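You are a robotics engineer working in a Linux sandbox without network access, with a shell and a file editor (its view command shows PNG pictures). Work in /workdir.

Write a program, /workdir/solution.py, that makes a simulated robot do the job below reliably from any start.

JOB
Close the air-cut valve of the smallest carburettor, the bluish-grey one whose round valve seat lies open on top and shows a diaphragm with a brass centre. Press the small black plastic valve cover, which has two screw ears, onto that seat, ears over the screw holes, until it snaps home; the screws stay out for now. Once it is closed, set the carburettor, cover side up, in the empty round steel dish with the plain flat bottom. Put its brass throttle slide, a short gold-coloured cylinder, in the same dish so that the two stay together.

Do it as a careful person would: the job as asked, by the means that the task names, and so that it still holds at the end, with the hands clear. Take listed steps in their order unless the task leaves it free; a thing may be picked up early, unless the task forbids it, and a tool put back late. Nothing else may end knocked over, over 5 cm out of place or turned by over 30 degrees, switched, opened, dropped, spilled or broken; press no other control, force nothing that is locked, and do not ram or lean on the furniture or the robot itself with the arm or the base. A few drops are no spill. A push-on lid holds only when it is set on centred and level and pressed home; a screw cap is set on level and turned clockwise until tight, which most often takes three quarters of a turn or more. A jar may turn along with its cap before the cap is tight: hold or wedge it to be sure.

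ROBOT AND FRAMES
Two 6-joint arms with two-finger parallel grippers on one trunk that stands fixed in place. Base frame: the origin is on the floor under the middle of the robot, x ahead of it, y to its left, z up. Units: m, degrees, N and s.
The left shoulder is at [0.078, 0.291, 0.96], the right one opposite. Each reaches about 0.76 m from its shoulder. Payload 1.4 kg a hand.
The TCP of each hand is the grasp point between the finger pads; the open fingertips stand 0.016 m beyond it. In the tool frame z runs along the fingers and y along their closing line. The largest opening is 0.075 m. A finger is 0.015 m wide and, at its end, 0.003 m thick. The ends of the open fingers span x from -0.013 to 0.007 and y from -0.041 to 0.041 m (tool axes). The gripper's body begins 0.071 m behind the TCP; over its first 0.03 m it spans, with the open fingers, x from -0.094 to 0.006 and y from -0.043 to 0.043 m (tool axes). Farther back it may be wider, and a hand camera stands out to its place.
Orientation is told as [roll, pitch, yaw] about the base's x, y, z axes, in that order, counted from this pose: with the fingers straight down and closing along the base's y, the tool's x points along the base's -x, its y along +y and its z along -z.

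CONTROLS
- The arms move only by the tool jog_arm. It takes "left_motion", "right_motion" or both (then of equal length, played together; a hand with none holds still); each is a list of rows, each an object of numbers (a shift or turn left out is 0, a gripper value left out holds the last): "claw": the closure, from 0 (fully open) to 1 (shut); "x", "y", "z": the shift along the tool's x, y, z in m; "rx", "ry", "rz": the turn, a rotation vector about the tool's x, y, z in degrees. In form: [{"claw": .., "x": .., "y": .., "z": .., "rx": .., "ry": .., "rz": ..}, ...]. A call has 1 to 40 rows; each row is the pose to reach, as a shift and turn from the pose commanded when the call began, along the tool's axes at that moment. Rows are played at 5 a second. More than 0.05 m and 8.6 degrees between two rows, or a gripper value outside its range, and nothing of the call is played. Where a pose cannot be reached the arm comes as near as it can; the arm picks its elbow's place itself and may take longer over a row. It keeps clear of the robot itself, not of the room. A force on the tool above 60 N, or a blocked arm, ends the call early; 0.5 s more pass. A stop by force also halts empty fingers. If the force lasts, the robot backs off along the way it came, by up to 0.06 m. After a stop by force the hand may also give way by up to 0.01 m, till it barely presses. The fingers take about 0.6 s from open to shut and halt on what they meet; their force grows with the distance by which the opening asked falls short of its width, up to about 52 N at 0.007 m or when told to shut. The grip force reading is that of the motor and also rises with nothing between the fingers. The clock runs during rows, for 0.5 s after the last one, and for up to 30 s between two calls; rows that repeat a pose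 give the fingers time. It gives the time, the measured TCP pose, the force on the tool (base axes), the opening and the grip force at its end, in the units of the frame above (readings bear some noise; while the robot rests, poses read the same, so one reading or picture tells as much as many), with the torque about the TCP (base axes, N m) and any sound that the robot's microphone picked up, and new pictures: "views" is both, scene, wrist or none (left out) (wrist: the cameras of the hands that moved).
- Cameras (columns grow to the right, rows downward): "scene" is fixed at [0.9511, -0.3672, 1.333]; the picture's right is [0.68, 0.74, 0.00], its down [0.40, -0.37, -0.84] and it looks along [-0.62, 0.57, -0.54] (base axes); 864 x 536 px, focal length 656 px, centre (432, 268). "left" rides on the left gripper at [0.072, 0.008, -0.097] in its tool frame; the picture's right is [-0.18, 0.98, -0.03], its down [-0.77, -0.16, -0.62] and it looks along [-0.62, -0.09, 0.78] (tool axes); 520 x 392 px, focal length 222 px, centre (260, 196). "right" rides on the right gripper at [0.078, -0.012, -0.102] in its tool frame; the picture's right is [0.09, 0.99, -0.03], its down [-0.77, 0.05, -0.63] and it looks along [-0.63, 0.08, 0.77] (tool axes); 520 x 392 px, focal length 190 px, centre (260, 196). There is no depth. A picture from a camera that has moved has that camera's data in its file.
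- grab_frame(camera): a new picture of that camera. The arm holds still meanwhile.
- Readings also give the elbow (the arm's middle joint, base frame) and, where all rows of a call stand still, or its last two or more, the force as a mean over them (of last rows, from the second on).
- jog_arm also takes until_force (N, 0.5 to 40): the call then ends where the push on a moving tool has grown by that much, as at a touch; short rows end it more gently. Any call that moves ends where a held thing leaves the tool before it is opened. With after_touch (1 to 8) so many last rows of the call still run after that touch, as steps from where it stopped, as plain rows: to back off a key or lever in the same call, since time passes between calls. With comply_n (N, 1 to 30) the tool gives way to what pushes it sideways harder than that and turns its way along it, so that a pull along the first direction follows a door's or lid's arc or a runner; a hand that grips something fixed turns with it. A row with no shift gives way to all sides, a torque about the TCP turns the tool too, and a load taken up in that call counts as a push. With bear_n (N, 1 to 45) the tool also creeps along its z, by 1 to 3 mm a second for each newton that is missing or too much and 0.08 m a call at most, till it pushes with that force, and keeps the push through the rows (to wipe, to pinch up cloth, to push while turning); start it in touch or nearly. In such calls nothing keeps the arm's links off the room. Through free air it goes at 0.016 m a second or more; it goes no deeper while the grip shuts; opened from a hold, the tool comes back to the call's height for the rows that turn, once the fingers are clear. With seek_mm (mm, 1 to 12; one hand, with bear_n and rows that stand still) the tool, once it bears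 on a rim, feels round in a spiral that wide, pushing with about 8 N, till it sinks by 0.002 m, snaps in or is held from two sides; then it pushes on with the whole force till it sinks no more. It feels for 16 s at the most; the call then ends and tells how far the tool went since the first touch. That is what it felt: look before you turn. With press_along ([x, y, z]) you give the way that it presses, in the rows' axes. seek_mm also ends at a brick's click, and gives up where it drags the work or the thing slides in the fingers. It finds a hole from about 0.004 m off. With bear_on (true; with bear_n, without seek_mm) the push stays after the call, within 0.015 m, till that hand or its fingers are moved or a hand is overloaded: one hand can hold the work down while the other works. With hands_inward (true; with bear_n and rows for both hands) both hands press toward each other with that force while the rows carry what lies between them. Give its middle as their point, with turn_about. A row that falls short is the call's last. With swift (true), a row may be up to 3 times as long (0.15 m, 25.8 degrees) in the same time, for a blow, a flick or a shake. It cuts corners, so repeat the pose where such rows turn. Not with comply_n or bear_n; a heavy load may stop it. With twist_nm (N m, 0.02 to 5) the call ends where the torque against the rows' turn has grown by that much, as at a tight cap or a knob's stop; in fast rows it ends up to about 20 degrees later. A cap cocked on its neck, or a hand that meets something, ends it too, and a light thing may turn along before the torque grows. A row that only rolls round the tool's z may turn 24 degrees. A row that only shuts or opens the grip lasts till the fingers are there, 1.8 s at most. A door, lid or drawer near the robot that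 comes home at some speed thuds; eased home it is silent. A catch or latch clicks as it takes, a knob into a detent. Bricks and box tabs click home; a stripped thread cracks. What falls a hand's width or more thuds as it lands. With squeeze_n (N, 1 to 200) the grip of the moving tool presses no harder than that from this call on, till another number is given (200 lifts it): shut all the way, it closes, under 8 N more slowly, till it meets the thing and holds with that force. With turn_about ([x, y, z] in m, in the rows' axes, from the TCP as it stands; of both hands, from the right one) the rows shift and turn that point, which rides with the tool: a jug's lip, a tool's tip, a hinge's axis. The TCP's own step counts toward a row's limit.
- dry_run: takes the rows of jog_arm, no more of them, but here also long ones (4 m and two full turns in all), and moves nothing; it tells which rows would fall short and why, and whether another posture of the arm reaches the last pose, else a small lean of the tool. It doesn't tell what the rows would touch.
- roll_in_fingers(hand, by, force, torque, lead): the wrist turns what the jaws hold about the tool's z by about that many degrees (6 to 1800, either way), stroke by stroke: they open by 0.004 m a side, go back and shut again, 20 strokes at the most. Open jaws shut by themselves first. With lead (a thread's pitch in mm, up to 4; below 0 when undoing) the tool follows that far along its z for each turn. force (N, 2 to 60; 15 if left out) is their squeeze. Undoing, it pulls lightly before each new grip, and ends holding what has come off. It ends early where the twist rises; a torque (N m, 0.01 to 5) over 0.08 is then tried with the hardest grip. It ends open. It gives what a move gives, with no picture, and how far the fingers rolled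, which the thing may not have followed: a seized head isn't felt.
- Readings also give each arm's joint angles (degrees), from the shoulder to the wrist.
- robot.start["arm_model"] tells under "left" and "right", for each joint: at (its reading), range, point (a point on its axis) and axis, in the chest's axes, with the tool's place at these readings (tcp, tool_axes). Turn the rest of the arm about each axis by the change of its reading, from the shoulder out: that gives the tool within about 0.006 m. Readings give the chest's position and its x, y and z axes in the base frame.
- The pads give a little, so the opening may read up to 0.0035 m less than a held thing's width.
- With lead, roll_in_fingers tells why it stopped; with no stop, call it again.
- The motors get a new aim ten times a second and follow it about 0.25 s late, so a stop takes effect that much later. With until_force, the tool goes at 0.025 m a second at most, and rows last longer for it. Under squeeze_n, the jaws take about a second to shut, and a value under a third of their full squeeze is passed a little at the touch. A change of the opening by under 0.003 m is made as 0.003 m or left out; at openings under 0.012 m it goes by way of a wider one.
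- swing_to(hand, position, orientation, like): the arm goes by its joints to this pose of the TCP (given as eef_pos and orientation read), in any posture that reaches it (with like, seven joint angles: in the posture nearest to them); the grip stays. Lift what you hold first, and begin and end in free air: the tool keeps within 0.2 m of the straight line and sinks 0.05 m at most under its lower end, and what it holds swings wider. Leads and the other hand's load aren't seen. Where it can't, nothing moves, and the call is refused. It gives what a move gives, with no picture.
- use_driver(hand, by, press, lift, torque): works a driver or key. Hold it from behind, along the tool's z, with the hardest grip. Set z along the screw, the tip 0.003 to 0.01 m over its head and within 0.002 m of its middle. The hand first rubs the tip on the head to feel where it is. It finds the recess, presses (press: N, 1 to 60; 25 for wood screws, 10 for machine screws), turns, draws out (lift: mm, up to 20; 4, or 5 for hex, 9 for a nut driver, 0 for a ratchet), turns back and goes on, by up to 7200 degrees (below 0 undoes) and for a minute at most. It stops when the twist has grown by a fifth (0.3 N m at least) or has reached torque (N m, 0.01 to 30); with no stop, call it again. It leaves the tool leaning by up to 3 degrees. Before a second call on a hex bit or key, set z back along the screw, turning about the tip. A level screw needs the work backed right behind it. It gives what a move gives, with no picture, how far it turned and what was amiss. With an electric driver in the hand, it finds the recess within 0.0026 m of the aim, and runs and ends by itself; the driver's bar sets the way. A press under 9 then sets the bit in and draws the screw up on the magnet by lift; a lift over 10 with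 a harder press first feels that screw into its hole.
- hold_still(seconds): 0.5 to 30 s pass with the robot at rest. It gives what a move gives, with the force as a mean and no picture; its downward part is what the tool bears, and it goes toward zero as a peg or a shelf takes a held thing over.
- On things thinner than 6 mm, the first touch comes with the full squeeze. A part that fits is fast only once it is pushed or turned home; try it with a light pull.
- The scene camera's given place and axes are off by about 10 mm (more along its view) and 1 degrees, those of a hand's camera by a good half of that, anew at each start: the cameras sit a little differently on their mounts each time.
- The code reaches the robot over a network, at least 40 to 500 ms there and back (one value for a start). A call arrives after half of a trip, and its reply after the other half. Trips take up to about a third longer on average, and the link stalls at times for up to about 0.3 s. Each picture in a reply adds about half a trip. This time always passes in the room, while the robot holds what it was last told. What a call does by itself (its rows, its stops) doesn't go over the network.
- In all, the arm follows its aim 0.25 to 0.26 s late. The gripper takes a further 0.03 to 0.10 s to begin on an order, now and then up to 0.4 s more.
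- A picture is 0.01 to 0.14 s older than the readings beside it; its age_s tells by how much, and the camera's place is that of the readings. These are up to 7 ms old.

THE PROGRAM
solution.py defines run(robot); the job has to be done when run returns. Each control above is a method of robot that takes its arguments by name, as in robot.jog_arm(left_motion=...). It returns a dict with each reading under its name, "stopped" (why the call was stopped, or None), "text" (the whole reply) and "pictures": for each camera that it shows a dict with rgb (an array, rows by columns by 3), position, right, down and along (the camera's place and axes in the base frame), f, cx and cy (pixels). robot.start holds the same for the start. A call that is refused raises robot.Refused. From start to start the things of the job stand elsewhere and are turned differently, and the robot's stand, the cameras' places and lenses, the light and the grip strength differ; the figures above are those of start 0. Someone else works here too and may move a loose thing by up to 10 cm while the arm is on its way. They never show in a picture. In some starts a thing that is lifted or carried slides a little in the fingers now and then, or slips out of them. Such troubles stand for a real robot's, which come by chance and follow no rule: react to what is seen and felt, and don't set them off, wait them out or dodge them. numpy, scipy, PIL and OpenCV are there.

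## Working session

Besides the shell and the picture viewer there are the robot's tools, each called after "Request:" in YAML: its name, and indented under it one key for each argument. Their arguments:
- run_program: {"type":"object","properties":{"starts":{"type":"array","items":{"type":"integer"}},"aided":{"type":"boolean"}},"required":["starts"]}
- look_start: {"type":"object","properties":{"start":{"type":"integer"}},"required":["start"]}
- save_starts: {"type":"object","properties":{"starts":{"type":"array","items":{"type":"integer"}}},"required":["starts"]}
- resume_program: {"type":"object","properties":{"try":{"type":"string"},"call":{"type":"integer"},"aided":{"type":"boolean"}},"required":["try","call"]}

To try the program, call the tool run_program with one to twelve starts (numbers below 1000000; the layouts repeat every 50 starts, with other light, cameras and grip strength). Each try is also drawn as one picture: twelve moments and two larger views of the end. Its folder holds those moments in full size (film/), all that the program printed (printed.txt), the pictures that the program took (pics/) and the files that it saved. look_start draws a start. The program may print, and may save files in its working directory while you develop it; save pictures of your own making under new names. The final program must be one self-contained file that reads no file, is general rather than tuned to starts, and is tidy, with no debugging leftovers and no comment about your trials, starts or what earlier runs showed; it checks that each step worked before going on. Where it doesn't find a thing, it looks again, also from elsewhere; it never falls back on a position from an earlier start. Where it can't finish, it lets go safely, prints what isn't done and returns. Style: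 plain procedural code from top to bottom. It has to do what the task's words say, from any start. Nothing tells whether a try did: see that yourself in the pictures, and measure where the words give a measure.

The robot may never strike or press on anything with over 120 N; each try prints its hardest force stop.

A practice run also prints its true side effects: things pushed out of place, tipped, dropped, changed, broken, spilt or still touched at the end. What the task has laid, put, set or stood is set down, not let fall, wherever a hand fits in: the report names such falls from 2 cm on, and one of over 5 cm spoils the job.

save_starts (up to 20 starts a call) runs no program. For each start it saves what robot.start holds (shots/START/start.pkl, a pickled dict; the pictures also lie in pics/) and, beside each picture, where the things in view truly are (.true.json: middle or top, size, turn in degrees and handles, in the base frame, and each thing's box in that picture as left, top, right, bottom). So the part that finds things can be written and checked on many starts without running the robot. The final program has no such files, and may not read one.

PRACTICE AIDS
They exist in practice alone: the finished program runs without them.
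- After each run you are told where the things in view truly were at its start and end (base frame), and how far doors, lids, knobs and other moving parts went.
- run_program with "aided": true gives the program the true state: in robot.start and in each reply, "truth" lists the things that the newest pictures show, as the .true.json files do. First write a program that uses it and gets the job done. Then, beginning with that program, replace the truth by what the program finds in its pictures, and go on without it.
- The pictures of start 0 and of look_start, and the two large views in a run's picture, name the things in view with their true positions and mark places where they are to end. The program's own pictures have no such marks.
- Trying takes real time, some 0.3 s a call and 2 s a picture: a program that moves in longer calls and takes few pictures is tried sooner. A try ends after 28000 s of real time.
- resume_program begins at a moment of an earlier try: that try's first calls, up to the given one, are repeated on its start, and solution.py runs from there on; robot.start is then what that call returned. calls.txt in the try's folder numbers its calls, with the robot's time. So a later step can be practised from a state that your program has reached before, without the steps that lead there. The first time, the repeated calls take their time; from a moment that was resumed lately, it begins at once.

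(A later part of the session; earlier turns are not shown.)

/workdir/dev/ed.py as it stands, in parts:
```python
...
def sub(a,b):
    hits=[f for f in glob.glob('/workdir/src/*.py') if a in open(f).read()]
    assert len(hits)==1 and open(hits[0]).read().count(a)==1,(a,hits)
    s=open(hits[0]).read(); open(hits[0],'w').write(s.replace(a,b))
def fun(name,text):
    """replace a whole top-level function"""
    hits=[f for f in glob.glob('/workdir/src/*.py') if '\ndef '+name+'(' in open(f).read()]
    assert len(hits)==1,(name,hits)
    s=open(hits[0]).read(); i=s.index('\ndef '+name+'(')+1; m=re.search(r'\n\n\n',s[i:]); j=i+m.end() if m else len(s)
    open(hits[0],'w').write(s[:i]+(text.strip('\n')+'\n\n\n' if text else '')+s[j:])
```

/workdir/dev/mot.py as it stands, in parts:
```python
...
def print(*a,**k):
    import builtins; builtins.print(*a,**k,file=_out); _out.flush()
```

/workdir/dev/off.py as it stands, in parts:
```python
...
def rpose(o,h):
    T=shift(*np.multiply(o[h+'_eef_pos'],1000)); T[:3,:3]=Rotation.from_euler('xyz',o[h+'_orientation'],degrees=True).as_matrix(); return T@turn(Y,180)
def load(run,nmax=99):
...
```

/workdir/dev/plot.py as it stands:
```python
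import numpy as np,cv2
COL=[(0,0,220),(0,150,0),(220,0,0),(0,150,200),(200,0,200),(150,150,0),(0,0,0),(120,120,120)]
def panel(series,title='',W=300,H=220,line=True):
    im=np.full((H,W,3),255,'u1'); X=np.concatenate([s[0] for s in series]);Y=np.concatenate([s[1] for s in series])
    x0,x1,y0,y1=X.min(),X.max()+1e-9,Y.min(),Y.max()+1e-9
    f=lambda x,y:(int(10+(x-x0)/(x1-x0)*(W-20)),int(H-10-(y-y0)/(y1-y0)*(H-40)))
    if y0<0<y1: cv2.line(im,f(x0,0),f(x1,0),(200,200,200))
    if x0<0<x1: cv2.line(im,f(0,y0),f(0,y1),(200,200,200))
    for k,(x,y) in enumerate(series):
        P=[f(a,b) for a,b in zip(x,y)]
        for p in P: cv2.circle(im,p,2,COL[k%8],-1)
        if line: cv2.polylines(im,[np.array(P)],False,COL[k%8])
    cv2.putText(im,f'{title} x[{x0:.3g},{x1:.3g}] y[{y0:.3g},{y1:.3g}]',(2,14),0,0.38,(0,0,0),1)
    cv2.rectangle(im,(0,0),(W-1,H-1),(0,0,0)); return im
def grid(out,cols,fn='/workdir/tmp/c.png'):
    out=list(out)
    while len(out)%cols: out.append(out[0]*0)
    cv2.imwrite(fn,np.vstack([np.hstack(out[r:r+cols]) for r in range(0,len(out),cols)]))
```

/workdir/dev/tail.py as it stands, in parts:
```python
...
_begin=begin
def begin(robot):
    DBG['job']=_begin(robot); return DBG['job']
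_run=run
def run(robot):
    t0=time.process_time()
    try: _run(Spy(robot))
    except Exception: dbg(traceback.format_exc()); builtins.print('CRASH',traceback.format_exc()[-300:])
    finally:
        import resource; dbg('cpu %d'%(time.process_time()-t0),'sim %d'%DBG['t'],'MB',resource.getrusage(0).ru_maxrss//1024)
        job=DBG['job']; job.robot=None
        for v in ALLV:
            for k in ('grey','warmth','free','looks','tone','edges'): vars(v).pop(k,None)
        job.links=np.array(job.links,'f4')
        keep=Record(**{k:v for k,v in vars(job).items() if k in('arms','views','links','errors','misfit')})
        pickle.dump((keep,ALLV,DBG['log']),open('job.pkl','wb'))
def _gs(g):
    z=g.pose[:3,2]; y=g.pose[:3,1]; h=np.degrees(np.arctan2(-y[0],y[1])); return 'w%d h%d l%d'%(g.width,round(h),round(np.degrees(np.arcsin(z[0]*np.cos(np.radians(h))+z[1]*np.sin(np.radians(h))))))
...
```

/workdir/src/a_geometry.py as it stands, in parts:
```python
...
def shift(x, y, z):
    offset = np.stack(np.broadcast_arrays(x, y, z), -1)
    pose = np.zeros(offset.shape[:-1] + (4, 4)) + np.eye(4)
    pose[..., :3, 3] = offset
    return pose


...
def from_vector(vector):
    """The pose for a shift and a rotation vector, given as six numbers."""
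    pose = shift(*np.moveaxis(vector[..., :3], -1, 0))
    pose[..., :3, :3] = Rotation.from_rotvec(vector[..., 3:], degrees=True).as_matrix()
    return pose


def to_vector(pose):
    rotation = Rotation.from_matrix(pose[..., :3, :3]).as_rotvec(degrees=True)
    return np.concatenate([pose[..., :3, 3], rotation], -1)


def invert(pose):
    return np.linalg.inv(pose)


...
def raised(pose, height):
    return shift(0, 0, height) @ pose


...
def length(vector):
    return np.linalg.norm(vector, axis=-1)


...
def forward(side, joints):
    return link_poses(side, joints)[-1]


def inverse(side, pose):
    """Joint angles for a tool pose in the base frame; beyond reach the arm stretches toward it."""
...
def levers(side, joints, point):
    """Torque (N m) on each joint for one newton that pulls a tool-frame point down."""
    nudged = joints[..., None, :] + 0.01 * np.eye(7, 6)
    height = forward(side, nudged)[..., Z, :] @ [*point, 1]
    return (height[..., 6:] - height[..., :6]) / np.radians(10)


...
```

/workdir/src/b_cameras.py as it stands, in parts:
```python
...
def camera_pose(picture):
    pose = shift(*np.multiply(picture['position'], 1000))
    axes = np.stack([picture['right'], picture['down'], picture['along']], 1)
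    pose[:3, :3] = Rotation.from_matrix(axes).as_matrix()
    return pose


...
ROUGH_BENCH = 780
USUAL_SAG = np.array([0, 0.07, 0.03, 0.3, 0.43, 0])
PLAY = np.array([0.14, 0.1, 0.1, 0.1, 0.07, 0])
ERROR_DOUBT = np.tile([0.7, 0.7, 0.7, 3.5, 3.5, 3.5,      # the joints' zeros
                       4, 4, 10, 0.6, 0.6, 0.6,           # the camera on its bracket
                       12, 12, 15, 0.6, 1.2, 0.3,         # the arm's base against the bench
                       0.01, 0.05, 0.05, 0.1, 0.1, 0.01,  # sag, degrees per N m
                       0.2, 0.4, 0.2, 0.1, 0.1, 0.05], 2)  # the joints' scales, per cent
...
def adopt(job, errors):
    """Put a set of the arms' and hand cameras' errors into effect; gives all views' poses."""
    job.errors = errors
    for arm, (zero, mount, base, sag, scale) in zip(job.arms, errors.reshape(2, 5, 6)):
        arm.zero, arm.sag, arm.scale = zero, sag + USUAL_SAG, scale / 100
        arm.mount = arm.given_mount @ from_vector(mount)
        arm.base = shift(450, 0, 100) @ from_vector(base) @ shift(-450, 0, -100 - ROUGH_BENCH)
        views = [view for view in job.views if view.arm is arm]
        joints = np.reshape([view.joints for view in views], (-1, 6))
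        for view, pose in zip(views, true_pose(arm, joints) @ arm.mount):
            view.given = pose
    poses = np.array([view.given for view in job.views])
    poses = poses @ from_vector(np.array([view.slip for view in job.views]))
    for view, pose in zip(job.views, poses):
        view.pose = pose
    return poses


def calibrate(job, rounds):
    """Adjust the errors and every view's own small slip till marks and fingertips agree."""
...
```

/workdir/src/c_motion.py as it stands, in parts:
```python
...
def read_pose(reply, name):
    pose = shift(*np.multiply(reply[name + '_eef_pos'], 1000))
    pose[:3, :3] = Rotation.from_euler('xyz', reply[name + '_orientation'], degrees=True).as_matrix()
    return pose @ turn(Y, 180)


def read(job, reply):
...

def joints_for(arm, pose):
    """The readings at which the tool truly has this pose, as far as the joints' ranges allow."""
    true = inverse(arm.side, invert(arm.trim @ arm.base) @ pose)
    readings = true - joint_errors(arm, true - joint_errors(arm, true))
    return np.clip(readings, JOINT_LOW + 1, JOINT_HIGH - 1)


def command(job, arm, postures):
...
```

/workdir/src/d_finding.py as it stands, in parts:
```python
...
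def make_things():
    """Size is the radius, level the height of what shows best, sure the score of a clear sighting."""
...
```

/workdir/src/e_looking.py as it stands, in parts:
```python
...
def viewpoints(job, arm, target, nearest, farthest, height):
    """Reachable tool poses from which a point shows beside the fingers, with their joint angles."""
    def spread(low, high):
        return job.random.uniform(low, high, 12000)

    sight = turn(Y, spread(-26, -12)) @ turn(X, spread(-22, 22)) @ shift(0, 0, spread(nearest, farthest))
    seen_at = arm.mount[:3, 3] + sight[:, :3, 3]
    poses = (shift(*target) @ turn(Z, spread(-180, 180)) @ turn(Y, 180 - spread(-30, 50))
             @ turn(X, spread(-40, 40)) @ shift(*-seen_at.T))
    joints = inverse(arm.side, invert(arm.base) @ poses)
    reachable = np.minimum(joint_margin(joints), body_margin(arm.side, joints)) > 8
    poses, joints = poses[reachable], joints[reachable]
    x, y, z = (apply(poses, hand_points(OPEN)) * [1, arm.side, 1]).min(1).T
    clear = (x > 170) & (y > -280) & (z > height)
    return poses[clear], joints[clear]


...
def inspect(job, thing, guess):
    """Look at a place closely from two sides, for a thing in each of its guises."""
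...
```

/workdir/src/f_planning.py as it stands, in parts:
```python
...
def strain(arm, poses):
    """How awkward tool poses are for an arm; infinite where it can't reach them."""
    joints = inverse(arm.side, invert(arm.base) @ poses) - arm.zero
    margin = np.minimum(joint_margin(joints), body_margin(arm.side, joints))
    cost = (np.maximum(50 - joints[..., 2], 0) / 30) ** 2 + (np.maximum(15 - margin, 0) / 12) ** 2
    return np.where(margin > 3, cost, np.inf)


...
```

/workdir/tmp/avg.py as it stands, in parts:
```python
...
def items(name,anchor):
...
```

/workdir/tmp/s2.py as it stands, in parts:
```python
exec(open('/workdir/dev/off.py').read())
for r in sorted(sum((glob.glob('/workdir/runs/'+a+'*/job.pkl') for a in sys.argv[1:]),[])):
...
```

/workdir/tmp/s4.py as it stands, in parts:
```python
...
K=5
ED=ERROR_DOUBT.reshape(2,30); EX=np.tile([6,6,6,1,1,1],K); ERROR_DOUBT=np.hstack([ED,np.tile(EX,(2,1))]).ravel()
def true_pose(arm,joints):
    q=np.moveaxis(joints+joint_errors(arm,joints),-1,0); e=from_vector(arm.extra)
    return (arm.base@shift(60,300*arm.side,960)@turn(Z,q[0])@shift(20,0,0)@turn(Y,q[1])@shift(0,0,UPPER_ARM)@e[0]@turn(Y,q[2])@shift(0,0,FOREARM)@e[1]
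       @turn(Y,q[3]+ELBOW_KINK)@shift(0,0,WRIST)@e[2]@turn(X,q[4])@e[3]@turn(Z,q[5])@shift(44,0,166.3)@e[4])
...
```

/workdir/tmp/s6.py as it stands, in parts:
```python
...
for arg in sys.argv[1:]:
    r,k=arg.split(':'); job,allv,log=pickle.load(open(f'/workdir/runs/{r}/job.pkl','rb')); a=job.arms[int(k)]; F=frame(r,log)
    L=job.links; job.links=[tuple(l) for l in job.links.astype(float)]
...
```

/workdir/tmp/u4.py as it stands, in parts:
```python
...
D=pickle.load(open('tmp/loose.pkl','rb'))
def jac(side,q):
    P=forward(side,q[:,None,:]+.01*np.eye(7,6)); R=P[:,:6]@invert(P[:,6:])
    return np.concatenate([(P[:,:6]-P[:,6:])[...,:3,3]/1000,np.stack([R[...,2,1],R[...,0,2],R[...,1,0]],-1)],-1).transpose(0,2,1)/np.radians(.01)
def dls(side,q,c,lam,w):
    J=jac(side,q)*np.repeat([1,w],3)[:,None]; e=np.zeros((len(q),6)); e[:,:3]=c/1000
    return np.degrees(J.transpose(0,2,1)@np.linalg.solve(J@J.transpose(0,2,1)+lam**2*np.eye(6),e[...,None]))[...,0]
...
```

```bash
cd /workdir && cat > tmp/u6.py <<'E'
exec(open('/workdir/tmp/u4.py').read().split('for key,L')[0])
for key,L in D.items():
    side=L[0][0]; Q=np.array([l[1] for l in L]); T=np.array([l[2] for l in L]); N=np.array([l[3] for l in L])
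    w=12*levers(side,Q,(-30,0,-100))
    log=pickle.load(open('runs/%s/job.pkl'%key[:-2],'rb'))[2]; q0=inverse(side,rpose(log[0][2],'left' if side>0 else 'right')); print('start',q0.round())
    def model(p,mode):
        zero,mount,base,sag,scale=p[:30].reshape(5,6); c=p[30:33]; lim=8+p[33]
        d=dls(side,Q,c,1e-4,1)
        if mode[0]=='B':
            for _ in range(6): d=dls(side,Q+d*np.minimum(1,lim/abs(d).max(1))[:,None],c,1e-4,1)
        if mode[0]=='C': d=inverse(side,shift(*c)@forward(side,Q))-Q
        d=d*np.minimum(1,lim/(abs(d).max(1) if mode[1]=='m' else length(d)/1.25))[:,None]
        q=Q+d+zero+scale/100*(Q-[0,35,60,55,0,0])+(sag+USUAL_SAG)*w+PLAY*np.tanh(w/.05)
        return shift(450,0,880)@from_vector(base)@shift(-450,0,-880)@forward(side,q)@from_vector(mount)
    def res(p,mode):
        M=model(p,mode); e=np.c_[(M-T)[:,:3,3],to_vector(invert(T)@M)[:,3:]*4]
        d=np.r_[ERROR_DOUBT[:30],40,40,40,5]
        return np.r_[e.ravel(),p/d*.5]
    for mode in ('Am','An','Bm','Cm'):
        p=np.zeros(34); p[30]=20 if key[9:11] in('87','39') else -20
        s=least_squares(res,p,args=(mode,)); e=s.fun[:-34].reshape(-1,6)
        print(key,len(Q),mode,'rms',np.sqrt((e**2).mean(0)).round(2),'max %.1f'%length(e[:,:3]).max(),s.x[:30].reshape(5,6)[[0,2]].round(1).tolist(),s.x[30:33].round(1),(8+s.x[33]).round(1))
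    print('   expected c',(forward(side,q0)-forward(side,q0+s.x[:6]*[0,0,0,1,1,1]))[:3,3])
E
python tmp/u6.py
```

```text
start [ 0. 27. 80. 60.  0. -0.]
032_start87:1 19 Am rms [1.11 1.43 0.64 0.81 0.65 1.34] max 4.4 [[-0.8, 0.1, 0.4, 7.1, -1.5, -0.2], [11.4, -4.4, 0.7, 0.0, -0.9, -0.1]] [19.3  2.  -1.7] 6.7
032_start87:1 19 An rms [1.1  1.43 0.65 0.82 0.66 1.34] max 4.4 [[-0.8, 0.1, 0.4, 7.1, -1.5, -0.2], [11.1, -4.3, 0.8, 0.0, -0.9, -0.1]] [19.6  2.1 -1.8] 6.8
032_start87:1 19 Bm rms [1.1  1.54 0.73 0.87 0.72 1.36] max 5.1 [[-0.7, 0.1, -0.2, 7.6, -1.4, -0.2], [13.6, -3.7, -1.4, 0.1, -0.8, -0.1]] [15.9  0.2 -3.1] 5.3
032_start87:1 19 Cm rms [1.33 1.44 0.72 0.78 0.64 1.38] max 4.5 [[-0.7, 0.2, 0.3, 6.8, -1.5, -0.2], [10.1, -3.9, 1.4, 0.1, -0.9, -0.1]] [20.2  0.1 -0.6] 7.4
   expected c [28.33 -4.05 -6.88]
start [-43.  14.  65.  86.  -0. -42.]
026_start39:0 28 Am rms [0.77 0.97 0.53 0.65 0.46 0.74] max 2.8 [[0.6, 0.2, 0.4, 4.4, -1.0, -2.3], [0.1, -0.8, 1.2, -0.0, -1.0, 0.1]] [19.7 -3.   3.4] 11.6
026_start39:0 28 An rms [0.76 0.96 0.53 0.65 0.46 0.74] max 2.8 [[0.6, 0.2, 0.4, 4.4, -1.0, -2.3], [0.2, -0.8, 1.2, -0.0, -1.0, 0.1]] [19.6 -3.1  3.4] 11.3
026_start39:0 28 Bm rms [1.2  0.83 0.53 0.66 0.52 0.71] max 3.6 [[0.6, -0.1, 0.1, 4.9, -1.0, -2.3], [5.5, -0.8, -2.1, -0.0, -1.0, 0.1]] [13.4 -3.2  2.2] 7.7
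026_start39:0 28 Cm rms [0.97 1.02 0.5  0.66 0.49 0.72] max 3.2 [[0.6, 0.1, -0.3, 5.1, -1.0, -2.3], [3.2, -1.2, -2.8, -0.0, -1.0, 0.1]] [14.9 -2.3  3.1] 9.4
   expected c [ 13.77 -15.01  -2.84]
start [-21.   6.  78.  82.   1. -21.]
023_start13:1 8 Am rms [0.42 0.21 0.21 0.35 0.33 0.22] max 1.0 [[0.3, -0.2, 0.5, -6.7, -0.2, 2.3], [-6.1, -10.1, 2.7, -0.1, -0.5, 0.1]] [-16.    2.7   7.3] 4.6
023_start13:1 8 An rms [0.44 0.22 0.25 0.32 0.34 0.22] max 1.0 [[0.3, -0.3, 0.5, -6.7, -0.2, 2.3], [-9.3, -9.4, 4.5, -0.1, -0.4, 0.1]] [-12.8   1.8   4.7] 3.9
023_start13:1 8 Bm rms [0.39 0.24 0.19 0.31 0.34 0.23] max 0.9 [[0.3, -0.3, 0.5, -6.7, -0.1, 2.3], [-9.7, -9.7, 3.9, -0.0, -0.4, 0.1]] [-12.5   1.8   5.2] 3.3
023_start13:1 8 Cm rms [0.4  0.24 0.2  0.33 0.33 0.22] max 0.9 [[0.3, -0.3, 0.5, -6.7, -0.1, 2.3], [-8.8, -10.2, 3.3, -0.1, -0.4, 0.1]] [-13.4   2.5   6.1] 3.5
   expected c [-26.56   8.06   3.11]
start [29. 12. 71. 83.  0. 28.]
032_start16:1 34 Am rms [0.3  0.33 0.25 0.45 0.44 0.35] max 1.2 [[-0.3, 0.3, -0.1, -3.9, -2.3, -3.6], [7.4, -1.2, -0.6, 0.1, -1.0, -0.0]] [-18.7   0.5   7.9] 8.6
032_start16:1 34 An rms [0.29 0.33 0.26 0.45 0.44 0.35] max 1.1 [[-0.3, 0.3, -0.1, -3.9, -2.3, -3.6], [7.5, -1.1, -0.6, 0.1, -1.0, -0.0]] [-18.8   0.4   7.9] 8.7
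032_start16:1 34 Bm rms [0.56 0.47 0.32 0.46 0.44 0.38] max 1.7 [[-0.2, 0.3, -0.2, -3.8, -2.3, -3.7], [3.3, -1.7, -1.7, 0.2, -0.9, -0.0]] [-15.2   0.3   7.2] 5.6
032_start16:1 34 Cm rms [0.43 0.46 0.29 0.47 0.45 0.37] max 1.5 [[-0.3, 0.4, -0.2, -3.8, -2.3, -3.7], [7.2, -1.0, -3.7, 0.2, -1.0, -0.0]] [-19.1  -0.1   9.7] 7.7
   expected c [-10.93 -10.56   1.14]
start [-32.   5.  78.  83.   1. -32.]
027_start9:1 16 Am rms [0.21 0.18 0.28 0.25 0.24 0.22] max 0.7 [[0.1, -0.0, 0.4, -4.9, 0.8, -2.6], [1.4, 0.1, 0.8, -0.2, -0.9, 0.0]] [-18.    3.3   6.5] 8.2
027_start9:1 16 An rms [0.29 0.19 0.29 0.26 0.24 0.23] max 0.9 [[0.1, 0.0, 0.4, -5.0, 0.8, -2.6], [1.0, 0.1, 1.3, -0.2, -0.9, 0.0]] [-17.7   3.    6.5] 8.2
027_start9:1 16 Bm rms [0.39 0.34 0.24 0.22 0.25 0.21] max 1.3 [[0.1, -0.2, 0.2, -4.6, 0.8, -2.7], [-3.9, -2.9, -5.5, -0.2, -0.8, 0.0]] [-13.4   5.8  10.2] 3.9
027_start9:1 16 Cm rms [0.24 0.34 0.23 0.21 0.25 0.21] max 0.7 [[0.1, -0.0, 0.2, -4.7, 0.8, -2.7], [4.3, 0.8, -6.3, -0.1, -0.8, 0.0]] [-21.6   2.3  12.3] 8.3
   expected c [-15.47  14.51   1.63]
```

```bash
cd /workdir && cat > tmp/u7.py <<'E'
exec(open('/workdir/tmp/u4.py').read().split('for key,L')[0])
for key,L in D.items():
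    side=L[0][0]; Q=np.array([l[1] for l in L]); T=np.array([l[2] for l in L]); N=np.array([l[3] for l in L])
    w=12*levers(side,Q,(-30,0,-100)); Ji=np.linalg.inv(jac(side,Q))
    log=pickle.load(open('runs/%s/job.pkl'%key[:-2],'rb'))[2]; q0=inverse(side,rpose(log[0][2],'left' if side>0 else 'right')); print('start',q0.round())
    def model(p,mode):
        zero,mount,base,sag,scale=p[:30].reshape(5,6); c=p[30:36]; lim=8+p[36]
        d=np.degrees(Ji@np.r_[c[:3]/1000,np.radians(c[3:])])
        d=d*np.minimum(1,lim/(abs(d).max(1) if mode[1]=='m' else length(d)/1.25))[:,None]
        q=Q+d+zero+scale/100*(Q-[0,35,60,55,0,0])+(sag+USUAL_SAG)*w+PLAY*np.tanh(w/.05)
        return shift(450,0,880)@from_vector(base)@shift(-450,0,-880)@forward(side,q)@from_vector(mount)
    def res(p,mode):
        M=model(p,mode); e=np.c_[(M-T)[:,:3,3],to_vector(invert(T)@M)[:,3:]*4]
        d=np.r_[ERROR_DOUBT[:30],40,40,40,3,3,3,5]
        return np.r_[e.ravel(),p/d*.5]
    for mode in ('Am','An'):
        p=np.zeros(37); p[30]=20 if key[9:11] in('87','39') else -20
        s=least_squares(res,p,args=(mode,)); e=s.fun[:-37].reshape(-1,6)
        print(key,len(Q),mode,'rms',np.sqrt((e**2).mean(0)).round(2),'max %.1f'%length(e[:,:3]).max(),s.x[:36].reshape(6,6)[[0,2,5]].round(1).tolist(),(8+s.x[36]).round(1))
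    print('   sag,scale',s.x[18:30], 'expected c',(forward(side,q0)-forward(side,q0+s.x[:6]*[0,0,0,1,1,1]))[:3,3])
E
python tmp/u7.py
```

```text
start [ 0. 27. 80. 60.  0. -0.]
032_start87:1 19 Am rms [0.91 1.16 0.6  0.57 0.42 0.7 ] max 2.7 [[-0.9, 0.2, 0.3, 7.2, -1.3, 0.4], [10.9, -4.4, -1.1, -0.1, -0.7, -0.1], [18.1, 4.9, -0.4, 0.1, -0.3, 1.1]] 6.4
032_start87:1 19 An rms [0.93 1.16 0.6  0.56 0.43 0.74] max 2.6 [[-1.0, 0.2, 0.3, 7.1, -1.3, 0.3], [10.6, -4.3, -0.9, -0.1, -0.7, -0.1], [18.5, 5.1, -0.3, 0.1, -0.3, 1.1]] 6.7
   sag,scale [-0.   -0.03 -0.05 -0.08  0.07  0.    0.32  0.22 -0.09  0.03 -0.05 -0.04] expected c [29.53 -3.89 -7.25]
start [-43.  14.  65.  86.  -0. -42.]
026_start39:0 28 Am rms [0.62 0.73 0.49 0.37 0.26 0.45] max 2.2 [[0.8, 0.2, 0.3, 4.8, -1.1, -2.6], [2.1, -1.0, -2.9, 0.2, -0.5, 0.1], [16.7, -5.7, 4.8, -0.1, -0.6, -0.8]] 8.7
026_start39:0 28 An rms [0.62 0.72 0.49 0.36 0.27 0.46] max 2.1 [[0.8, 0.3, 0.3, 4.8, -1.1, -2.6], [2.2, -0.9, -2.9, 0.2, -0.5, 0.1], [16.6, -5.8, 4.9, -0.2, -0.6, -0.8]] 8.3
   sag,scale [-0.   -0.03 -0.02  0.07 -0.01  0.    0.61  0.02 -0.13  0.03 -0.01 -0.04] expected c [ 12.6  -13.73  -2.51]
start [-21.   6.  78.  82.   1. -21.]
023_start13:1 8 Am rms [0.42 0.23 0.2  0.35 0.31 0.17] max 0.9 [[0.2, -0.2, 0.5, -6.6, -0.2, 2.4], [-7.3, -10.2, 1.6, -0.1, -0.2, 0.1], [-15.0, 3.1, 7.6, 0.0, -0.3, 0.1]] 4.4
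023_start13:1 8 An rms [0.42 0.24 0.2  0.34 0.31 0.17] max 0.8 [[0.2, -0.3, 0.5, -6.6, -0.2, 2.4], [-9.9, -9.7, 2.4, -0.2, -0.1, 0.0], [-12.4, 2.6, 6.0, 0.1, -0.3, 0.1]] 3.9
   sag,scale [-0.    0.01 -0.   -0.05  0.   -0.    0.02  0.44  0.05  0.02 -0.01 -0.01] expected c [-26.2    7.66   3.1 ]
start [29. 12. 71. 83.  0. 28.]
032_start16:1 34 Am rms [0.28 0.29 0.29 0.43 0.42 0.3 ] max 1.1 [[-0.3, 0.5, -0.0, -3.8, -2.3, -3.6], [6.8, -1.8, -1.0, -0.0, -0.8, -0.0], [-17.8, 1.3, 7.4, 0.1, -0.3, 0.1]] 8.6
032_start16:1 34 An rms [0.28 0.29 0.29 0.43 0.42 0.3 ] max 1.1 [[-0.3, 0.5, -0.0, -3.8, -2.3, -3.6], [6.9, -1.7, -0.9, -0.0, -0.8, -0.0], [-17.9, 1.2, 7.4, 0.1, -0.2, 0.1]] 8.7
   sag,scale [ 0.   -0.06 -0.03  0.01 -0.02  0.   -0.14  0.   -0.39  0.   -0.04 -0.04] expected c [-11.05 -10.94   1.13]
start [-32.   5.  78.  83.   1. -32.]
027_start9:1 16 Am rms [0.22 0.18 0.25 0.24 0.24 0.22] max 0.6 [[0.1, -0.0, 0.3, -4.9, 0.7, -2.6], [1.1, 0.1, -0.8, -0.2, -0.8, 0.0], [-17.6, 3.0, 7.8, -0.0, -0.1, -0.1]] 7.9
027_start9:1 16 An rms [0.27 0.19 0.27 0.26 0.24 0.22] max 0.9 [[0.1, -0.0, 0.3, -4.9, 0.7, -2.6], [0.4, 0.3, 1.0, -0.2, -0.8, 0.0], [-17.0, 2.7, 6.2, -0.1, -0.1, -0.0]] 8.1
   sag,scale [ 0.    0.01  0.01 -0.05  0.    0.   -0.03  0.   -0.01  0.04 -0.   -0.03] expected c [-16.48  14.69   1.75]
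```

```bash
cd /workdir && cat tmp/s2.py; cat > tmp/u8.py <<'E'
exec(open('/workdir/dev/off.py').read())
import os
ED=ERROR_DOUBT.reshape(2,30).copy(); ED[:,12:15]=eval(os.environ.get('B','3,3,15')); ERROR_DOUBT=np.hstack([ED,np.tile(eval(os.environ.get('T','6,6,6,1,1,1')),(2,1))]).ravel()
LIM=float(os.environ.get('LIM',8.6))
_je=joint_errors
def joint_errors(arm,joints):
    P=forward(arm.side,joints); d=arm.drift/100
    P2=P.copy(); P2[...,:3,:3]=Rotation.from_rotvec(d[3:],degrees=True).as_matrix()@P[...,:3,:3]; P2[...,:3,3]+=d[:3]
    dq=(inverse(arm.side,P2)-inverse(arm.side,P))*100
    return _je(arm,joints)+dq/np.maximum(abs(dq).max(-1,keepdims=True)/LIM,1)
def adopt(job, errors):
    job.errors = errors
    for arm, (zero, mount, base, sag, scale,drift) in zip(job.arms, errors.reshape(2, 6, 6)):
        arm.drift=drift+zero[3]*np.array([4,0,-1,0,0,0])
        arm.zero, arm.sag, arm.scale = zero, sag + USUAL_SAG, scale / 100
        arm.mount = arm.given_mount @ from_vector(mount)
        arm.base = shift(450, 0, 100) @ from_vector(base) @ shift(-450, 0, -100 - ROUGH_BENCH)
        views = [view for view in job.views if view.arm is arm]
        joints = np.reshape([view.joints for view in views], (-1, 6))
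        for view, pose in zip(views, true_pose(arm, joints) @ arm.mount): view.given = pose
    poses = np.array([view.given for view in job.views]) @ from_vector(np.array([view.slip for view in job.views]))
    for view, pose in zip(job.views, poses): view.pose = pose
    return poses
def stat(job,a):
    d=np.array([length((v.pose@invert(a.mount)-v.given@invert(a.mount))[:3,3]) for v in job.views if v.arm is a] or [0]); return f'rms{np.sqrt((d**2).mean()):.2f} max{d.max():.1f}'
for r in sys.argv[1:]:
    job,allv,log=pickle.load(open(f'/workdir/runs/{r}/job.pkl','rb')); old=[stat(job,a) for a in job.arms]
    job.links=[tuple(l) for l in job.links.astype(float)[::2]]
    job.errors=np.zeros(72); job.views[0].doubt=np.repeat([14,.8],3)
    for v in job.views: v.slip=np.zeros(6)
    calibrate(job,12)
    for a,e,o in zip(job.arms,job.errors.reshape(2,-1,6),old):
        print(r[9:],a.name[0],o,'->',stat(job,a),'z',e[0].round(1),'b',e[2].round(1),'d',e[5].round(1), *((e[3],e[4]) if os.environ.get('V') else ()))
E
nproc; for r in 032_start87 026_start39 032_start16 023_start13; do OMP_NUM_THREADS=1 python tmp/u8.py $r & done; wait
```

```text
exec(open('/workdir/dev/off.py').read())
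for r in sorted(sum((glob.glob('/workdir/runs/'+a+'*/job.pkl') for a in sys.argv[1:]),[])):
    job,allv,log=pickle.load(open(r,'rb')); E=job.errors.reshape(2,5,6); s=r.split('/')[3]
    for a,e in zip(job.arms,E):
        d=np.array([length((v.pose@invert(a.mount)-v.given@invert(a.mount))[:3,3]) for v in job.views if v.arm is a] or [0])
        s+=f' |{a.name[0]} rms{np.sqrt((d**2).mean()):.1f} max{d.max():.1f} z{e[0].round(1)} b{e[2,:3].round()}'
    print(s)
2
13 l rms0.48 max0.9 -> rms0.46 max0.9 z [-0.1  0.6 -0.1  1.8 -1.9  0.4] b [ 1.4 -0.7 17.4 -0.1 -1.4 -0. ] d [-2.4  0.4  1.9  0.   0.1  0. ]
13 r rms1.43 max4.4 -> rms0.54 max1.2 z [ 0.3  0.1 -0.4 -6.  -0.3  2.3] b [-0.8  0.7 13.5  0.3 -0.2 -0. ] d [-0.5 -4.4 -1.1 -0.4 -0.4  0.2]
39 l rms2.39 max5.6 -> rms1.08 max1.9 z [ 0.6  0.6  0.4  4.3 -1.  -2.7] b [-1.1  1.2 -3.1  0.2 -0.6  0.1] d [-0.2 -5.7  7.5 -0.1 -0.6 -0.7]
39 r rms0.53 max1.1 -> rms0.47 max1.0 z [-0.4  0.3 -0.2  1.1 -1.9 -1.1] b [ 0.6 -0.9  1.4 -0.1 -0.8  0. ] d [-1.9 -4.1 -0.3  0.   0.2 -0. ]
87 l rms0.69 max2.0 -> rms0.58 max1.7 z [ 0.6  0.9  0.6  0.1  1.5 -0.6] b [-0.9  1.9  6.5  0.2 -2.2  0. ] d [-0.3  4.5  5.5 -0.   0.3 -0.1]
87 r rms2.34 max7.0 -> rms1.24 max2.3 z [-1.2  0.3  0.8  6.3 -1.3 -0.1] b [ 0.5 -2.2  3.8 -0.  -0.8 -0. ] d [-4.8  7.1  6.9  0.  -0.2  1.1]
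16 l rms1.29 max3.9 -> rms0.79 max2.4 z [-0.1  0.6 -0.3 -3.2 -1.6  4.6] b [-1.6  1.5 10.6 -0.2 -1.1 -0. ] d [-2.2 -5.6  4.4  0.1 -0.1 -0.1]
16 r rms1.71 max7.7 -> rms0.66 max1.3 z [-0.7  0.5 -0.4 -4.1 -2.3 -3.6] b [ 1.9 -1.4 10.4  0.2 -0.9  0.1] d [-3.1  1.7  4.1 -0.  -0.1  0.1]
```

```bash
cd /workdir && python - <<'E'
s=open('tmp/u8.py').read()
s=s.replace("P2=P.copy(); P2[...,:3,:3]=Rotation.from_rotvec(d[3:],degrees=True).as_matrix()@P[...,:3,:3]; P2[...,:3,3]+=d[:3]","O=shift(60,300*arm.side,900); P2=O@from_vector(d)@invert(O)@P")
s=s.replace("'6,6,6,1,1,1'","'8,12,12,1.5,1.5,2'")
open('tmp/u8.py','w').write(s)
E
for r in "032_start87 026_start39" "032_start16 023_start13"; do OMP_NUM_THREADS=1 python tmp/u8.py $r & done; wait
```

```text
16 l rms1.29 max3.9 -> rms0.71 max2.4 z [ 0.7  0.6 -0.3 -3.3 -1.6  4.6] b [ 0.7  0.7 10.2  0.  -0.1  0. ] d [ 1.6 -5.8 -4.4 -0.2 -1.2 -0.3]
16 r rms1.71 max7.7 -> rms1.44 max5.4 z [-0.   0.5  0.4 -4.7 -2.3 -3.7] b [-0.8 -0.9 14.8 -0.2  0.2  0. ] d [14.2 -1.  -9.5  0.5 -1.2 -0.1]
13 l rms0.48 max0.9 -> rms0.47 max0.9 z [ 0.1  0.6 -0.   1.9 -2.   0.4] b [ 2.2  2.6 11.4  0.2 -0.6 -0.3] d [-1.  10.3  1.3 -0.2 -0.6  0.8]
13 r rms1.43 max4.4 -> rms1.12 max3.1 z [ 0.4 -0.2  1.5 -8.  -0.1  2.4] b [-1.8 -3.1 -0.6 -0.6 -1.6  0.2] d [22.  15.  22.1  0.5  1.3  0.6]
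87 l rms0.69 max2.0 -> rms0.63 max2.0 z [ 1.   1.   0.6  0.1  1.6 -0.5] b [ 1.1  3.  14.9  0.2 -1.2 -0.1] d [-5.7 -1.8 -7.8 -0.1 -0.7  0.2]
87 r rms2.34 max7.0 -> rms0.50 max1.1 z [-1.4  0.2  0.4  6.2 -1.3 -0. ] b [-1.3 -3.5  2.6  0.2 -0.  -0.1] d [ 4.7 -3.8  2.9 -0.4 -0.8  2. ]
39 l rms2.39 max5.6 -> rms0.65 max1.3 z [ 0.8  0.6 -0.1  4.4 -1.  -2.6] b [-1.   0.6 -1.2  0.   0.1  0.2] d [ 3.   1.2 -2.   0.1 -1.2 -1.2]
39 r rms0.53 max1.1 -> rms0.46 max1.0 z [-0.1  0.3 -0.2  1.2 -1.9 -1.1] b [ 0.3 -0.   0.4  0.  -0.2  0. ] d [-2.3 -3.9 -1.6 -0.2 -0.4 -0.7]
```

```bash
cd /workdir && for r in "032_start16" "023_start13"; do ( T=4,6,6,1,1,1.5 OMP_NUM_THREADS=1 python tmp/u8.py $r;  LIM=7 T=4,6,6,1,1,1.5 OMP_NUM_THREADS=1 python tmp/u8.py $r ) & done; wait
```

```text
13 l rms0.48 max0.9 -> rms0.46 max0.9 z [-0.   0.7 -0.1  1.9 -1.9  0.4] b [ 1.4 -0.8 14.3  0.2 -0.9 -0. ] d [-1.5  1.1  0.4 -0.3 -0.3 -0.1]
13 r rms1.43 max4.4 -> rms0.47 max0.9 z [ 0.4  0.1 -0.6 -5.9 -0.2  2.3] b [-0.9  0.8 11.1  0.1  0.1 -0. ] d [-0.  -4.3 -4.  -0.1 -0.8  0. ]
16 l rms1.29 max3.9 -> rms0.70 max2.4 z [ 0.2  0.6 -0.3 -3.2 -1.6  4.6] b [-1.3  1.5  9.8  0.  -0.3  0. ] d [ 0.9 -4.  -2.3 -0.2 -1.  -0.4]
16 r rms1.71 max7.7 -> rms0.64 max1.2 z [-0.7  0.5 -0.4 -4.1 -2.3 -3.7] b [ 1.5 -1.3 11.5  0.2  0.   0. ] d [-0.2  2.2 -3.9 -0.1 -1.   0. ]
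13 l rms0.48 max0.9 -> rms0.46 max0.9 z [ 0.   0.7 -0.1  1.9 -1.9  0.4] b [ 1.8 -0.6 14.4  0.2 -0.8 -0.1] d [-1.1  1.4  0.  -0.3 -0.4  0.1]
13 r rms1.43 max4.4 -> rms0.49 max0.9 z [ 0.5 -0.  -0.4 -5.9 -0.2  2.4] b [-1.3  0.6 11.   0.1 -0.  -0. ] d [ 3.6 -3.5 -3.  -0.1 -0.6  0.1]
16 l rms1.29 max3.9 -> rms0.70 max2.3 z [ 0.2  0.6 -0.3 -3.2 -1.6  4.6] b [-1.3  1.3  9.7 -0.  -0.4  0. ] d [ 2.5 -3.7 -1.5 -0.2 -0.9 -0.4]
16 r rms1.71 max7.7 -> rms0.65 max1.2 z [-0.7  0.5 -0.3 -4.1 -2.3 -3.7] b [ 1.3 -1.2 11.5  0.3 -0.1  0. ] d [ 2.5  1.7 -3.  -0.1 -0.9  0.1]
```

```bash
cd /workdir && cat dev/ed.py; cp -r src tmp/src_032; python - <<'E'
import sys; sys.path.insert(0,'dev')
from ed import *
import inspect
print(inspect.signature(sub),inspect.signature(fun))
E
```

```text
import glob,re
def sub(a,b):
    hits=[f for f in glob.glob('/workdir/src/*.py') if a in open(f).read()]
    assert len(hits)==1 and open(hits[0]).read().count(a)==1,(a,hits)
    s=open(hits[0]).read(); open(hits[0],'w').write(s.replace(a,b))
def fun(name,text):
    """replace a whole top-level function"""
    hits=[f for f in glob.glob('/workdir/src/*.py') if '\ndef '+name+'(' in open(f).read()]
    assert len(hits)==1,(name,hits)
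    s=open(hits[0]).read(); i=s.index('\ndef '+name+'(')+1; m=re.search(r'\n\n\n',s[i:]); j=i+m.end() if m else len(s)
    open(hits[0],'w').write(s[:i]+(text.strip('\n')+'\n\n\n' if text else '')+s[j:])
(a, b) (name, text)
```

```bash
cd /workdir && python - <<'E'
import sys; sys.path.insert(0,'dev')
from ed import *
sub("""                       12, 12, 15, 0.6, 1.2, 0.3,         # the arm's base against the bench
""","""                       3, 3, 15, 0.3, 0.3, 0.3,           # the arm's base against the bench
                       4, 6, 6, 1, 1.2, 1.5,              # the drift of the readings' frame
""")
fun('joint_errors','''
def joint_drift(arm, pose):
    """What it does to the joints that the readings' frame is off; near a stretched elbow it fades."""
    change = 100 * (inverse(arm.side, arm.drift @ pose) - inverse(arm.side, pose))
    return change / np.maximum(abs(change).max(-1, keepdims=True) / MOST_DRIFT, 1)


def joint_errors(arm, joints):
    """What the true joint angles have beyond the readings: zero, scale, sag, play and drift."""
    weight = 12 * levers(arm.side, joints, (-30, 0, -100))
    return (arm.zero + arm.scale * (joints - [0, 35, 60, 55, 0, 0]) + arm.sag * weight
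            + PLAY * np.tanh(weight / 0.05) + joint_drift(arm, forward(arm.side, joints)))
''')
sub("PLAY = np.array([0.14, 0.1, 0.1, 0.1, 0.07, 0])\n","PLAY = np.array([0.14, 0.1, 0.1, 0.1, 0.07, 0])\nDRIFT_BY_WRIST_ZERO, MOST_DRIFT = np.array([4, 0, -1, 0, 0, 0]), 8.6\n")
sub("""    for arm, (zero, mount, base, sag, scale) in zip(job.arms, errors.reshape(2, 5, 6)):
""","""    for arm, (zero, mount, base, drift, sag, scale) in zip(job.arms, errors.reshape(2, 6, 6)):
        foot, drift = shift(60, 300 * arm.side, 900), drift + zero[3] * DRIFT_BY_WRIST_ZERO
""")
sub("""        arm.base = shift(450, 0, 100) @ from_vector(base) @ shift(-450, 0, -100 - ROUGH_BENCH)
""","""        arm.base = raised(foot @ from_vector(base) @ invert(foot), -ROUGH_BENCH)
        arm.drift = foot @ from_vector(drift / 100) @ invert(foot)
""")
sub("""    readings = true - joint_errors(arm, true - joint_errors(arm, true))
""","""    readings = true
    for _ in range(8):
        readings = 0.3 * readings + 0.7 * (true - joint_errors(arm, readings))
""")
sub("""    joints = inverse(arm.side, invert(arm.base) @ poses) - arm.zero
""","""    joints = rough_joints(arm, poses)
""")
sub("""    joints = inverse(arm.side, invert(arm.base) @ poses)
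""","""    joints = rough_joints(arm, poses)
""")
sub('''def joints_for(arm, pose):''','''def rough_joints(arm, poses):
    """A quick estimate of the readings for many tool poses, whether in reach or not."""
    poses = invert(arm.base) @ poses
    return inverse(arm.side, poses) - arm.zero - joint_drift(arm, poses)


def joints_for(arm, pose):''')
fun('begin','''
def begin(robot):
    job = Record(robot=robot, arms=[], things=make_things(), random=np.random.default_rng(0),
                 views=[], overview=[], links=[], surveyed=False, snapped=False, stage=0, setbacks=0)
    job.dish, job.carb, job.cover, job.slide = job.things
    for name, side in (('left', 1), ('right', -1)):
        pose = read_pose(robot.start, name)
        joints = inverse(side, pose)
        job.arms.append(Record(
            name=name, side=side, joints=joints, aim=joints, command=joints, lead=np.zeros(6),
            load=0, holding=[], parked=False, trim=np.eye(4),
            given_mount=invert(pose) @ camera_pose(robot.start['pictures'][name])))
    read(job, robot.start)
    adopt(job, np.zeros(len(ERROR_DOUBT)))
    return job
''')
E
grep -n "def adopt" -A22 src/b_cameras.py
```

```text
170:def adopt(job, errors):
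171-    """Put a set of the arms' and hand cameras' errors into effect; gives all views' poses."""
172-    job.errors = errors
173-    for arm, (zero, mount, base, drift, sag, scale) in zip(job.arms, errors.reshape(2, 6, 6)):
174-        foot, drift = shift(60, 300 * arm.side, 900), drift + zero[3] * DRIFT_BY_WRIST_ZERO
175-        arm.zero, arm.sag, arm.scale = zero, sag + USUAL_SAG, scale / 100
176-        arm.mount = arm.given_mount @ from_vector(mount)
177-        arm.base = raised(foot @ from_vector(base) @ invert(foot), -ROUGH_BENCH)
178-        arm.drift = foot @ from_vector(drift / 100) @ invert(foot)
179-        views = [view for view in job.views if view.arm is arm]
180-        joints = np.reshape([view.joints for view in views], (-1, 6))
181-        for view, pose in zip(views, true_pose(arm, joints) @ arm.mount):
182-            view.given = pose
183-    poses = np.array([view.given for view in job.views])
184-    poses = poses @ from_vector(np.array([view.slip for view in job.views]))
185-    for view, pose in zip(job.views, poses):
186-        view.pose = pose
187-    return poses
188-
189-
190-def calibrate(job, rounds):
191-    """Adjust the errors and every view's own small slip till marks and fingertips agree."""
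192-    links = np.reshape(job.links, (-1, 8))
```

```bash
cd /workdir && python - <<'E'
import sys; sys.path.insert(0,'dev')
from ed import *
fun('begin','''
def begin(robot):
    job = Record(robot=robot, arms=[], things=make_things(), random=np.random.default_rng(0),
                 views=[], overview=[], links=[], errors=np.zeros(len(ERROR_DOUBT)),
                 surveyed=False, snapped=False, stage=0, setbacks=0)
    job.dish, job.carb, job.cover, job.slide = job.things
    for name, side in (('left', 1), ('right', -1)):
        pose = read_pose(robot.start, name)
        joints = inverse(side, pose)
        job.arms.append(Record(
            name=name, side=side, joints=joints, aim=joints, command=joints, lead=np.zeros(6),
            load=0, holding=[], parked=False, zero=0, scale=0, sag=0, drift=np.eye(4),
            trim=np.eye(4), base=shift(0, 0, -ROUGH_BENCH),
            given_mount=invert(pose) @ camera_pose(robot.start['pictures'][name])))
    read(job, robot.start)
    return job
''')
E
cat > tmp/u9.py <<'E'
exec(open('/workdir/dev/off.py').read())
import os
if os.environ.get('X'): exec(os.environ['X'])
def stat(job,a):
    d=np.array([length((v.pose@invert(a.mount)-v.given@invert(a.mount))[:3,3]) for v in job.views if v.arm is a] or [0]); return f'{np.sqrt((d**2).mean()):.2f}/{d.max():.1f}'
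for r in sys.argv[1:]:
    job,allv,log=pickle.load(open(f'/workdir/runs/{r}/job.pkl','rb')); old=[stat(job,a) for a in job.arms]
    LL=job.links.astype(float); V=job.views
    job.errors=np.zeros(72); job.views[0].doubt=np.repeat([14,.8],3)
    for v in job.views: v.slip=np.zeros(6)
    job.views=V[:21]; job.links=[tuple(l) for l in LL if l[0]<21]
    calibrate(job,12); job.views=V; adopt(job,job.errors); P={id(v):v.given@invert(v.arm.mount) for v in V[21:] if v.arm}
    s=V[0]; s.given,s.slip,s.doubt=s.pose,np.zeros(6),s.doubt/1000
    job.links=[tuple(l) for l in LL[::2]]; calibrate(job,6)
    for a,e,o in zip(job.arms,job.errors.reshape(2,-1,6),old):
        d=np.array([length((v.pose@invert(a.mount)-P[id(v)])[:3,3]) for v in V[21:] if v.arm is a] or [0])
        print(r[9:],a.name[0],o,'->',stat(job,a),f'pred {np.sqrt((d**2).mean()):.2f}/{d.max():.1f}','z',e[0].round(1),'b',e[2].round(1),'d',e[3].round(1))
    pickle.dump(job.errors,open(f'/workdir/tmp/err_{r}.pkl','wb'))
E
for r in "032_start87 026_start39 032_start4 032_start10 032_start19 027_start9" "032_start16 023_start13 032_start78 027_start2 027_start22 027_start27"; do OMP_NUM_THREADS=1 python tmp/u9.py $r & done; wait
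```

```text
16 l 1.29/3.9 -> 0.80/2.4 pred 1.33/2.7 z [ 0.3  0.6 -0.2 -3.2 -1.6  4.6] b [-1.4  2.8  8.2 -0.  -0.1  0.1] d [ 1.6 -3.3 -3.5 -0.2 -1.1 -0.6]
16 r 1.71/7.7 -> 0.71/1.4 pred 1.64/2.7 z [-0.6  0.5 -0.4 -4.1 -2.3 -3.6] b [ 1.7  1.5  9.4  0.2 -0.  -0.1] d [-0.1  2.1 -4.  -0.1 -1.   0.1]
13 l 0.48/0.9 -> 0.47/0.9 pred 0.74/1.6 z [-0.   0.7 -0.1  1.9 -1.9  0.4] b [ 2.1  0.1 11.8  0.  -0.1 -0. ] d [ 0.3  3.4 -2.1 -0.1 -1.1 -0. ]
13 r 1.43/4.4 -> 0.89/2.6 pred 5.46/10.6 z [ 0.3  0.1  0.3 -6.9 -0.2  2.4] b [ 4.2  3.1 10.7  0.2 -0.   0.1] d [ 4.8 -3.3 -0.2 -0.3 -0.6  0.2]
78 l 0.51/1.0 -> 0.52/1.0 pred 1.00/2.0 z [ 0.1  0.3 -0.1 -2.2  2.1  3.5] b [-0.   1.1 -9.   0.1 -0.1  0. ] d [ 3.4  0.3 -0.3  0.1 -0.8  0.4]
78 r 0.62/1.2 -> 0.60/1.2 pred 1.35/2.3 z [-0.1  0.3 -0.2 -0.4 -1.6  0.3] b [ 0.6 -0.9 -6.9  0.  -0.  -0. ] d [ 0.8 -0.2 -1.5  0.1 -0.9 -0.5]
2 l 0.69/1.2 -> 0.65/1.1 pred 1.61/2.7 z [ 0.  -0.1 -0.3 -0.6  1.3 -1.9] b [ 0.3  0.4  0.4  0.  -0.   0. ] d [ 0.3  0.   0.4  0.1 -0.4  0.2]
2 r 0.55/1.1 -> 0.55/1.1 pred 0.85/1.6 z [ 0.   0.2 -0.2 -0.1  0.4 -1.1] b [ 0.3  0.   1.  -0.  -0.1  0. ] d [ 1.  -2.   0.   0.1 -0.7  0. ]
22 l 0.61/2.0 -> 0.64/1.8 pred 1.23/2.4 z [-0.1  0.1 -0.2  0.4  0.1  1.9] b [-0.6 -1.2  8.8  0.  -0.1 -0. ] d [ 2.2  2.6  1.3 -0.1 -0.3 -0.4]
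22 r 0.64/1.2 -> 0.61/1.3 pred 0.73/1.4 z [ 0.   0.3  0.5 -1.3  1.7  3.2] b [-0.5 -0.1  8.5 -0.  -0.1  0. ] d [ 1.5  0.3  2.8  0.1 -1.1  0.1]
27 l 1.25/5.3 -> 0.71/2.0 pred 1.47/3.7 z [-0.9  0.   0.7  1.6  0.8  3.4] b [ 0.2 -0.3  9.6 -0.2 -0.3 -0.2] d [ 5.4 -0.3  1.5  0.  -0.5  1.5]
27 r 1.15/5.2 -> 0.49/1.1 pred 1.05/2.2 z [-0.1  0.1 -0.1 -3.8  1.8 -0.8] b [ 1.   0.8  9.1  0.1 -0.1 -0. ] d [ 1.7  3.5  0.1 -0.2 -0.5  0.8]
87 l 0.69/2.0 -> 0.63/1.9 pred 1.09/2.9 z [ 0.2  1.   0.5  0.3  1.6 -0.5] b [-2.8  1.1 -3.6 -0.1 -0.2  0. ] d [ 1.5  2.6  2.2  0.2 -1.8  0.7]
87 r 2.34/7.0 -> 0.53/1.2 pred 0.96/1.6 z [-1.3  0.2  0.4  6.3 -1.3 -0. ] b [-0.  -0.9  1.5  0.1 -0.  -0.2] d [ 4.6 -3.5  2.6 -0.4 -0.9  2. ]
39 l 2.39/5.6 -> 0.72/1.5 pred 1.21/2.0 z [ 0.9  0.5 -0.1  4.4 -1.  -2.6] b [-1.   0.5 -2.3  0.  -0.   0.2] d [ 2.8  1.3 -0.9  0.1 -1.1 -1.2]
39 r 0.53/1.1 -> 0.53/1.1 pred 1.36/3.3 z [-0.1  0.3 -0.1  1.2 -2.  -1.1] b [ 0.2 -0.2 -2.4 -0.  -0.  -0. ] d [-0.5 -1.7 -1.1 -0.1 -0.6 -0.5]
4 l 0.62/1.1 -> 0.59/1.1 pred 0.78/1.2 z [ 0.1  0.6 -0.2 -0.6  2.2 -0.8] b [-0.3  1.3  3.8 -0.  -0.   0. ] d [-0.9  1.2  1.9  0.2 -0.8  0.5]
4 r 0.57/1.1 -> 0.57/1.1 pred 1.13/2.1 z [-0.1  0.7 -0.5  2.  -1.  -0.5] b [-1.6 -0.7  4.1  0.  -0.1 -0. ] d [-1.2 -3.  -0.8  0.  -1.  -0.3]
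10 l 0.49/0.8 -> 0.49/0.8 pred 0.72/1.6 z [-0.  -0.1  0.3 -1.4 -0.6 -1.4] b [-0.7  1.7  0.5 -0.  -0.  -0. ] d [ 1.9  0.4  2.4 -0.  -0.3 -0.1]
10 r 0.61/1.1 -> 0.60/1.1 pred 0.73/1.2 z [-0.1  0.6  0.2 -0.6 -2.9 -1. ] b [ 0.6 -1.8  0.7  0.  -0.1 -0. ] d [ 2.6 -0.7  0.6 -0.1 -1.2 -0.6]
19 l 0.89/3.2 -> 0.81/2.8 pred 1.15/3.8 z [-0.1  0.5 -0.6 -3.3 -2.   0.3] b [-0.5 -0.9  3.8 -0.1 -0.1 -0. ] d [ 4.3 -1.3  1.4 -0.2 -0.9 -0.7]
19 r 0.84/2.0 -> 0.79/1.8 pred 1.42/2.5 z [ 0.   0.4  0.1 -1.4  1.8 -1.7] b [ 1.2  0.1  6.1  0.  -0.   0. ] d [ 2.7  2.9  1.   0.  -0.8  0.1]
9 l 0.56/1.2 -> 0.56/1.2 pred 1.13/2.0 z [ 0.1  0.7  0.1  0.7  0.7 -1.9] b [-1.2  0.5 -4.9 -0.  -0.1  0. ] d [ 2.   2.2  1.3  0.1 -1.1  0.3]
9 r 1.61/4.6 -> 0.67/1.5 pred 1.76/2.9 z [ 0.1  0.1  0.3 -5.   0.7 -2.6] b [-1.3 -0.1 -4.2 -0.2 -0.1  0. ] d [ 3.   3.6 -1.3 -0.  -0.8  0.1]
```

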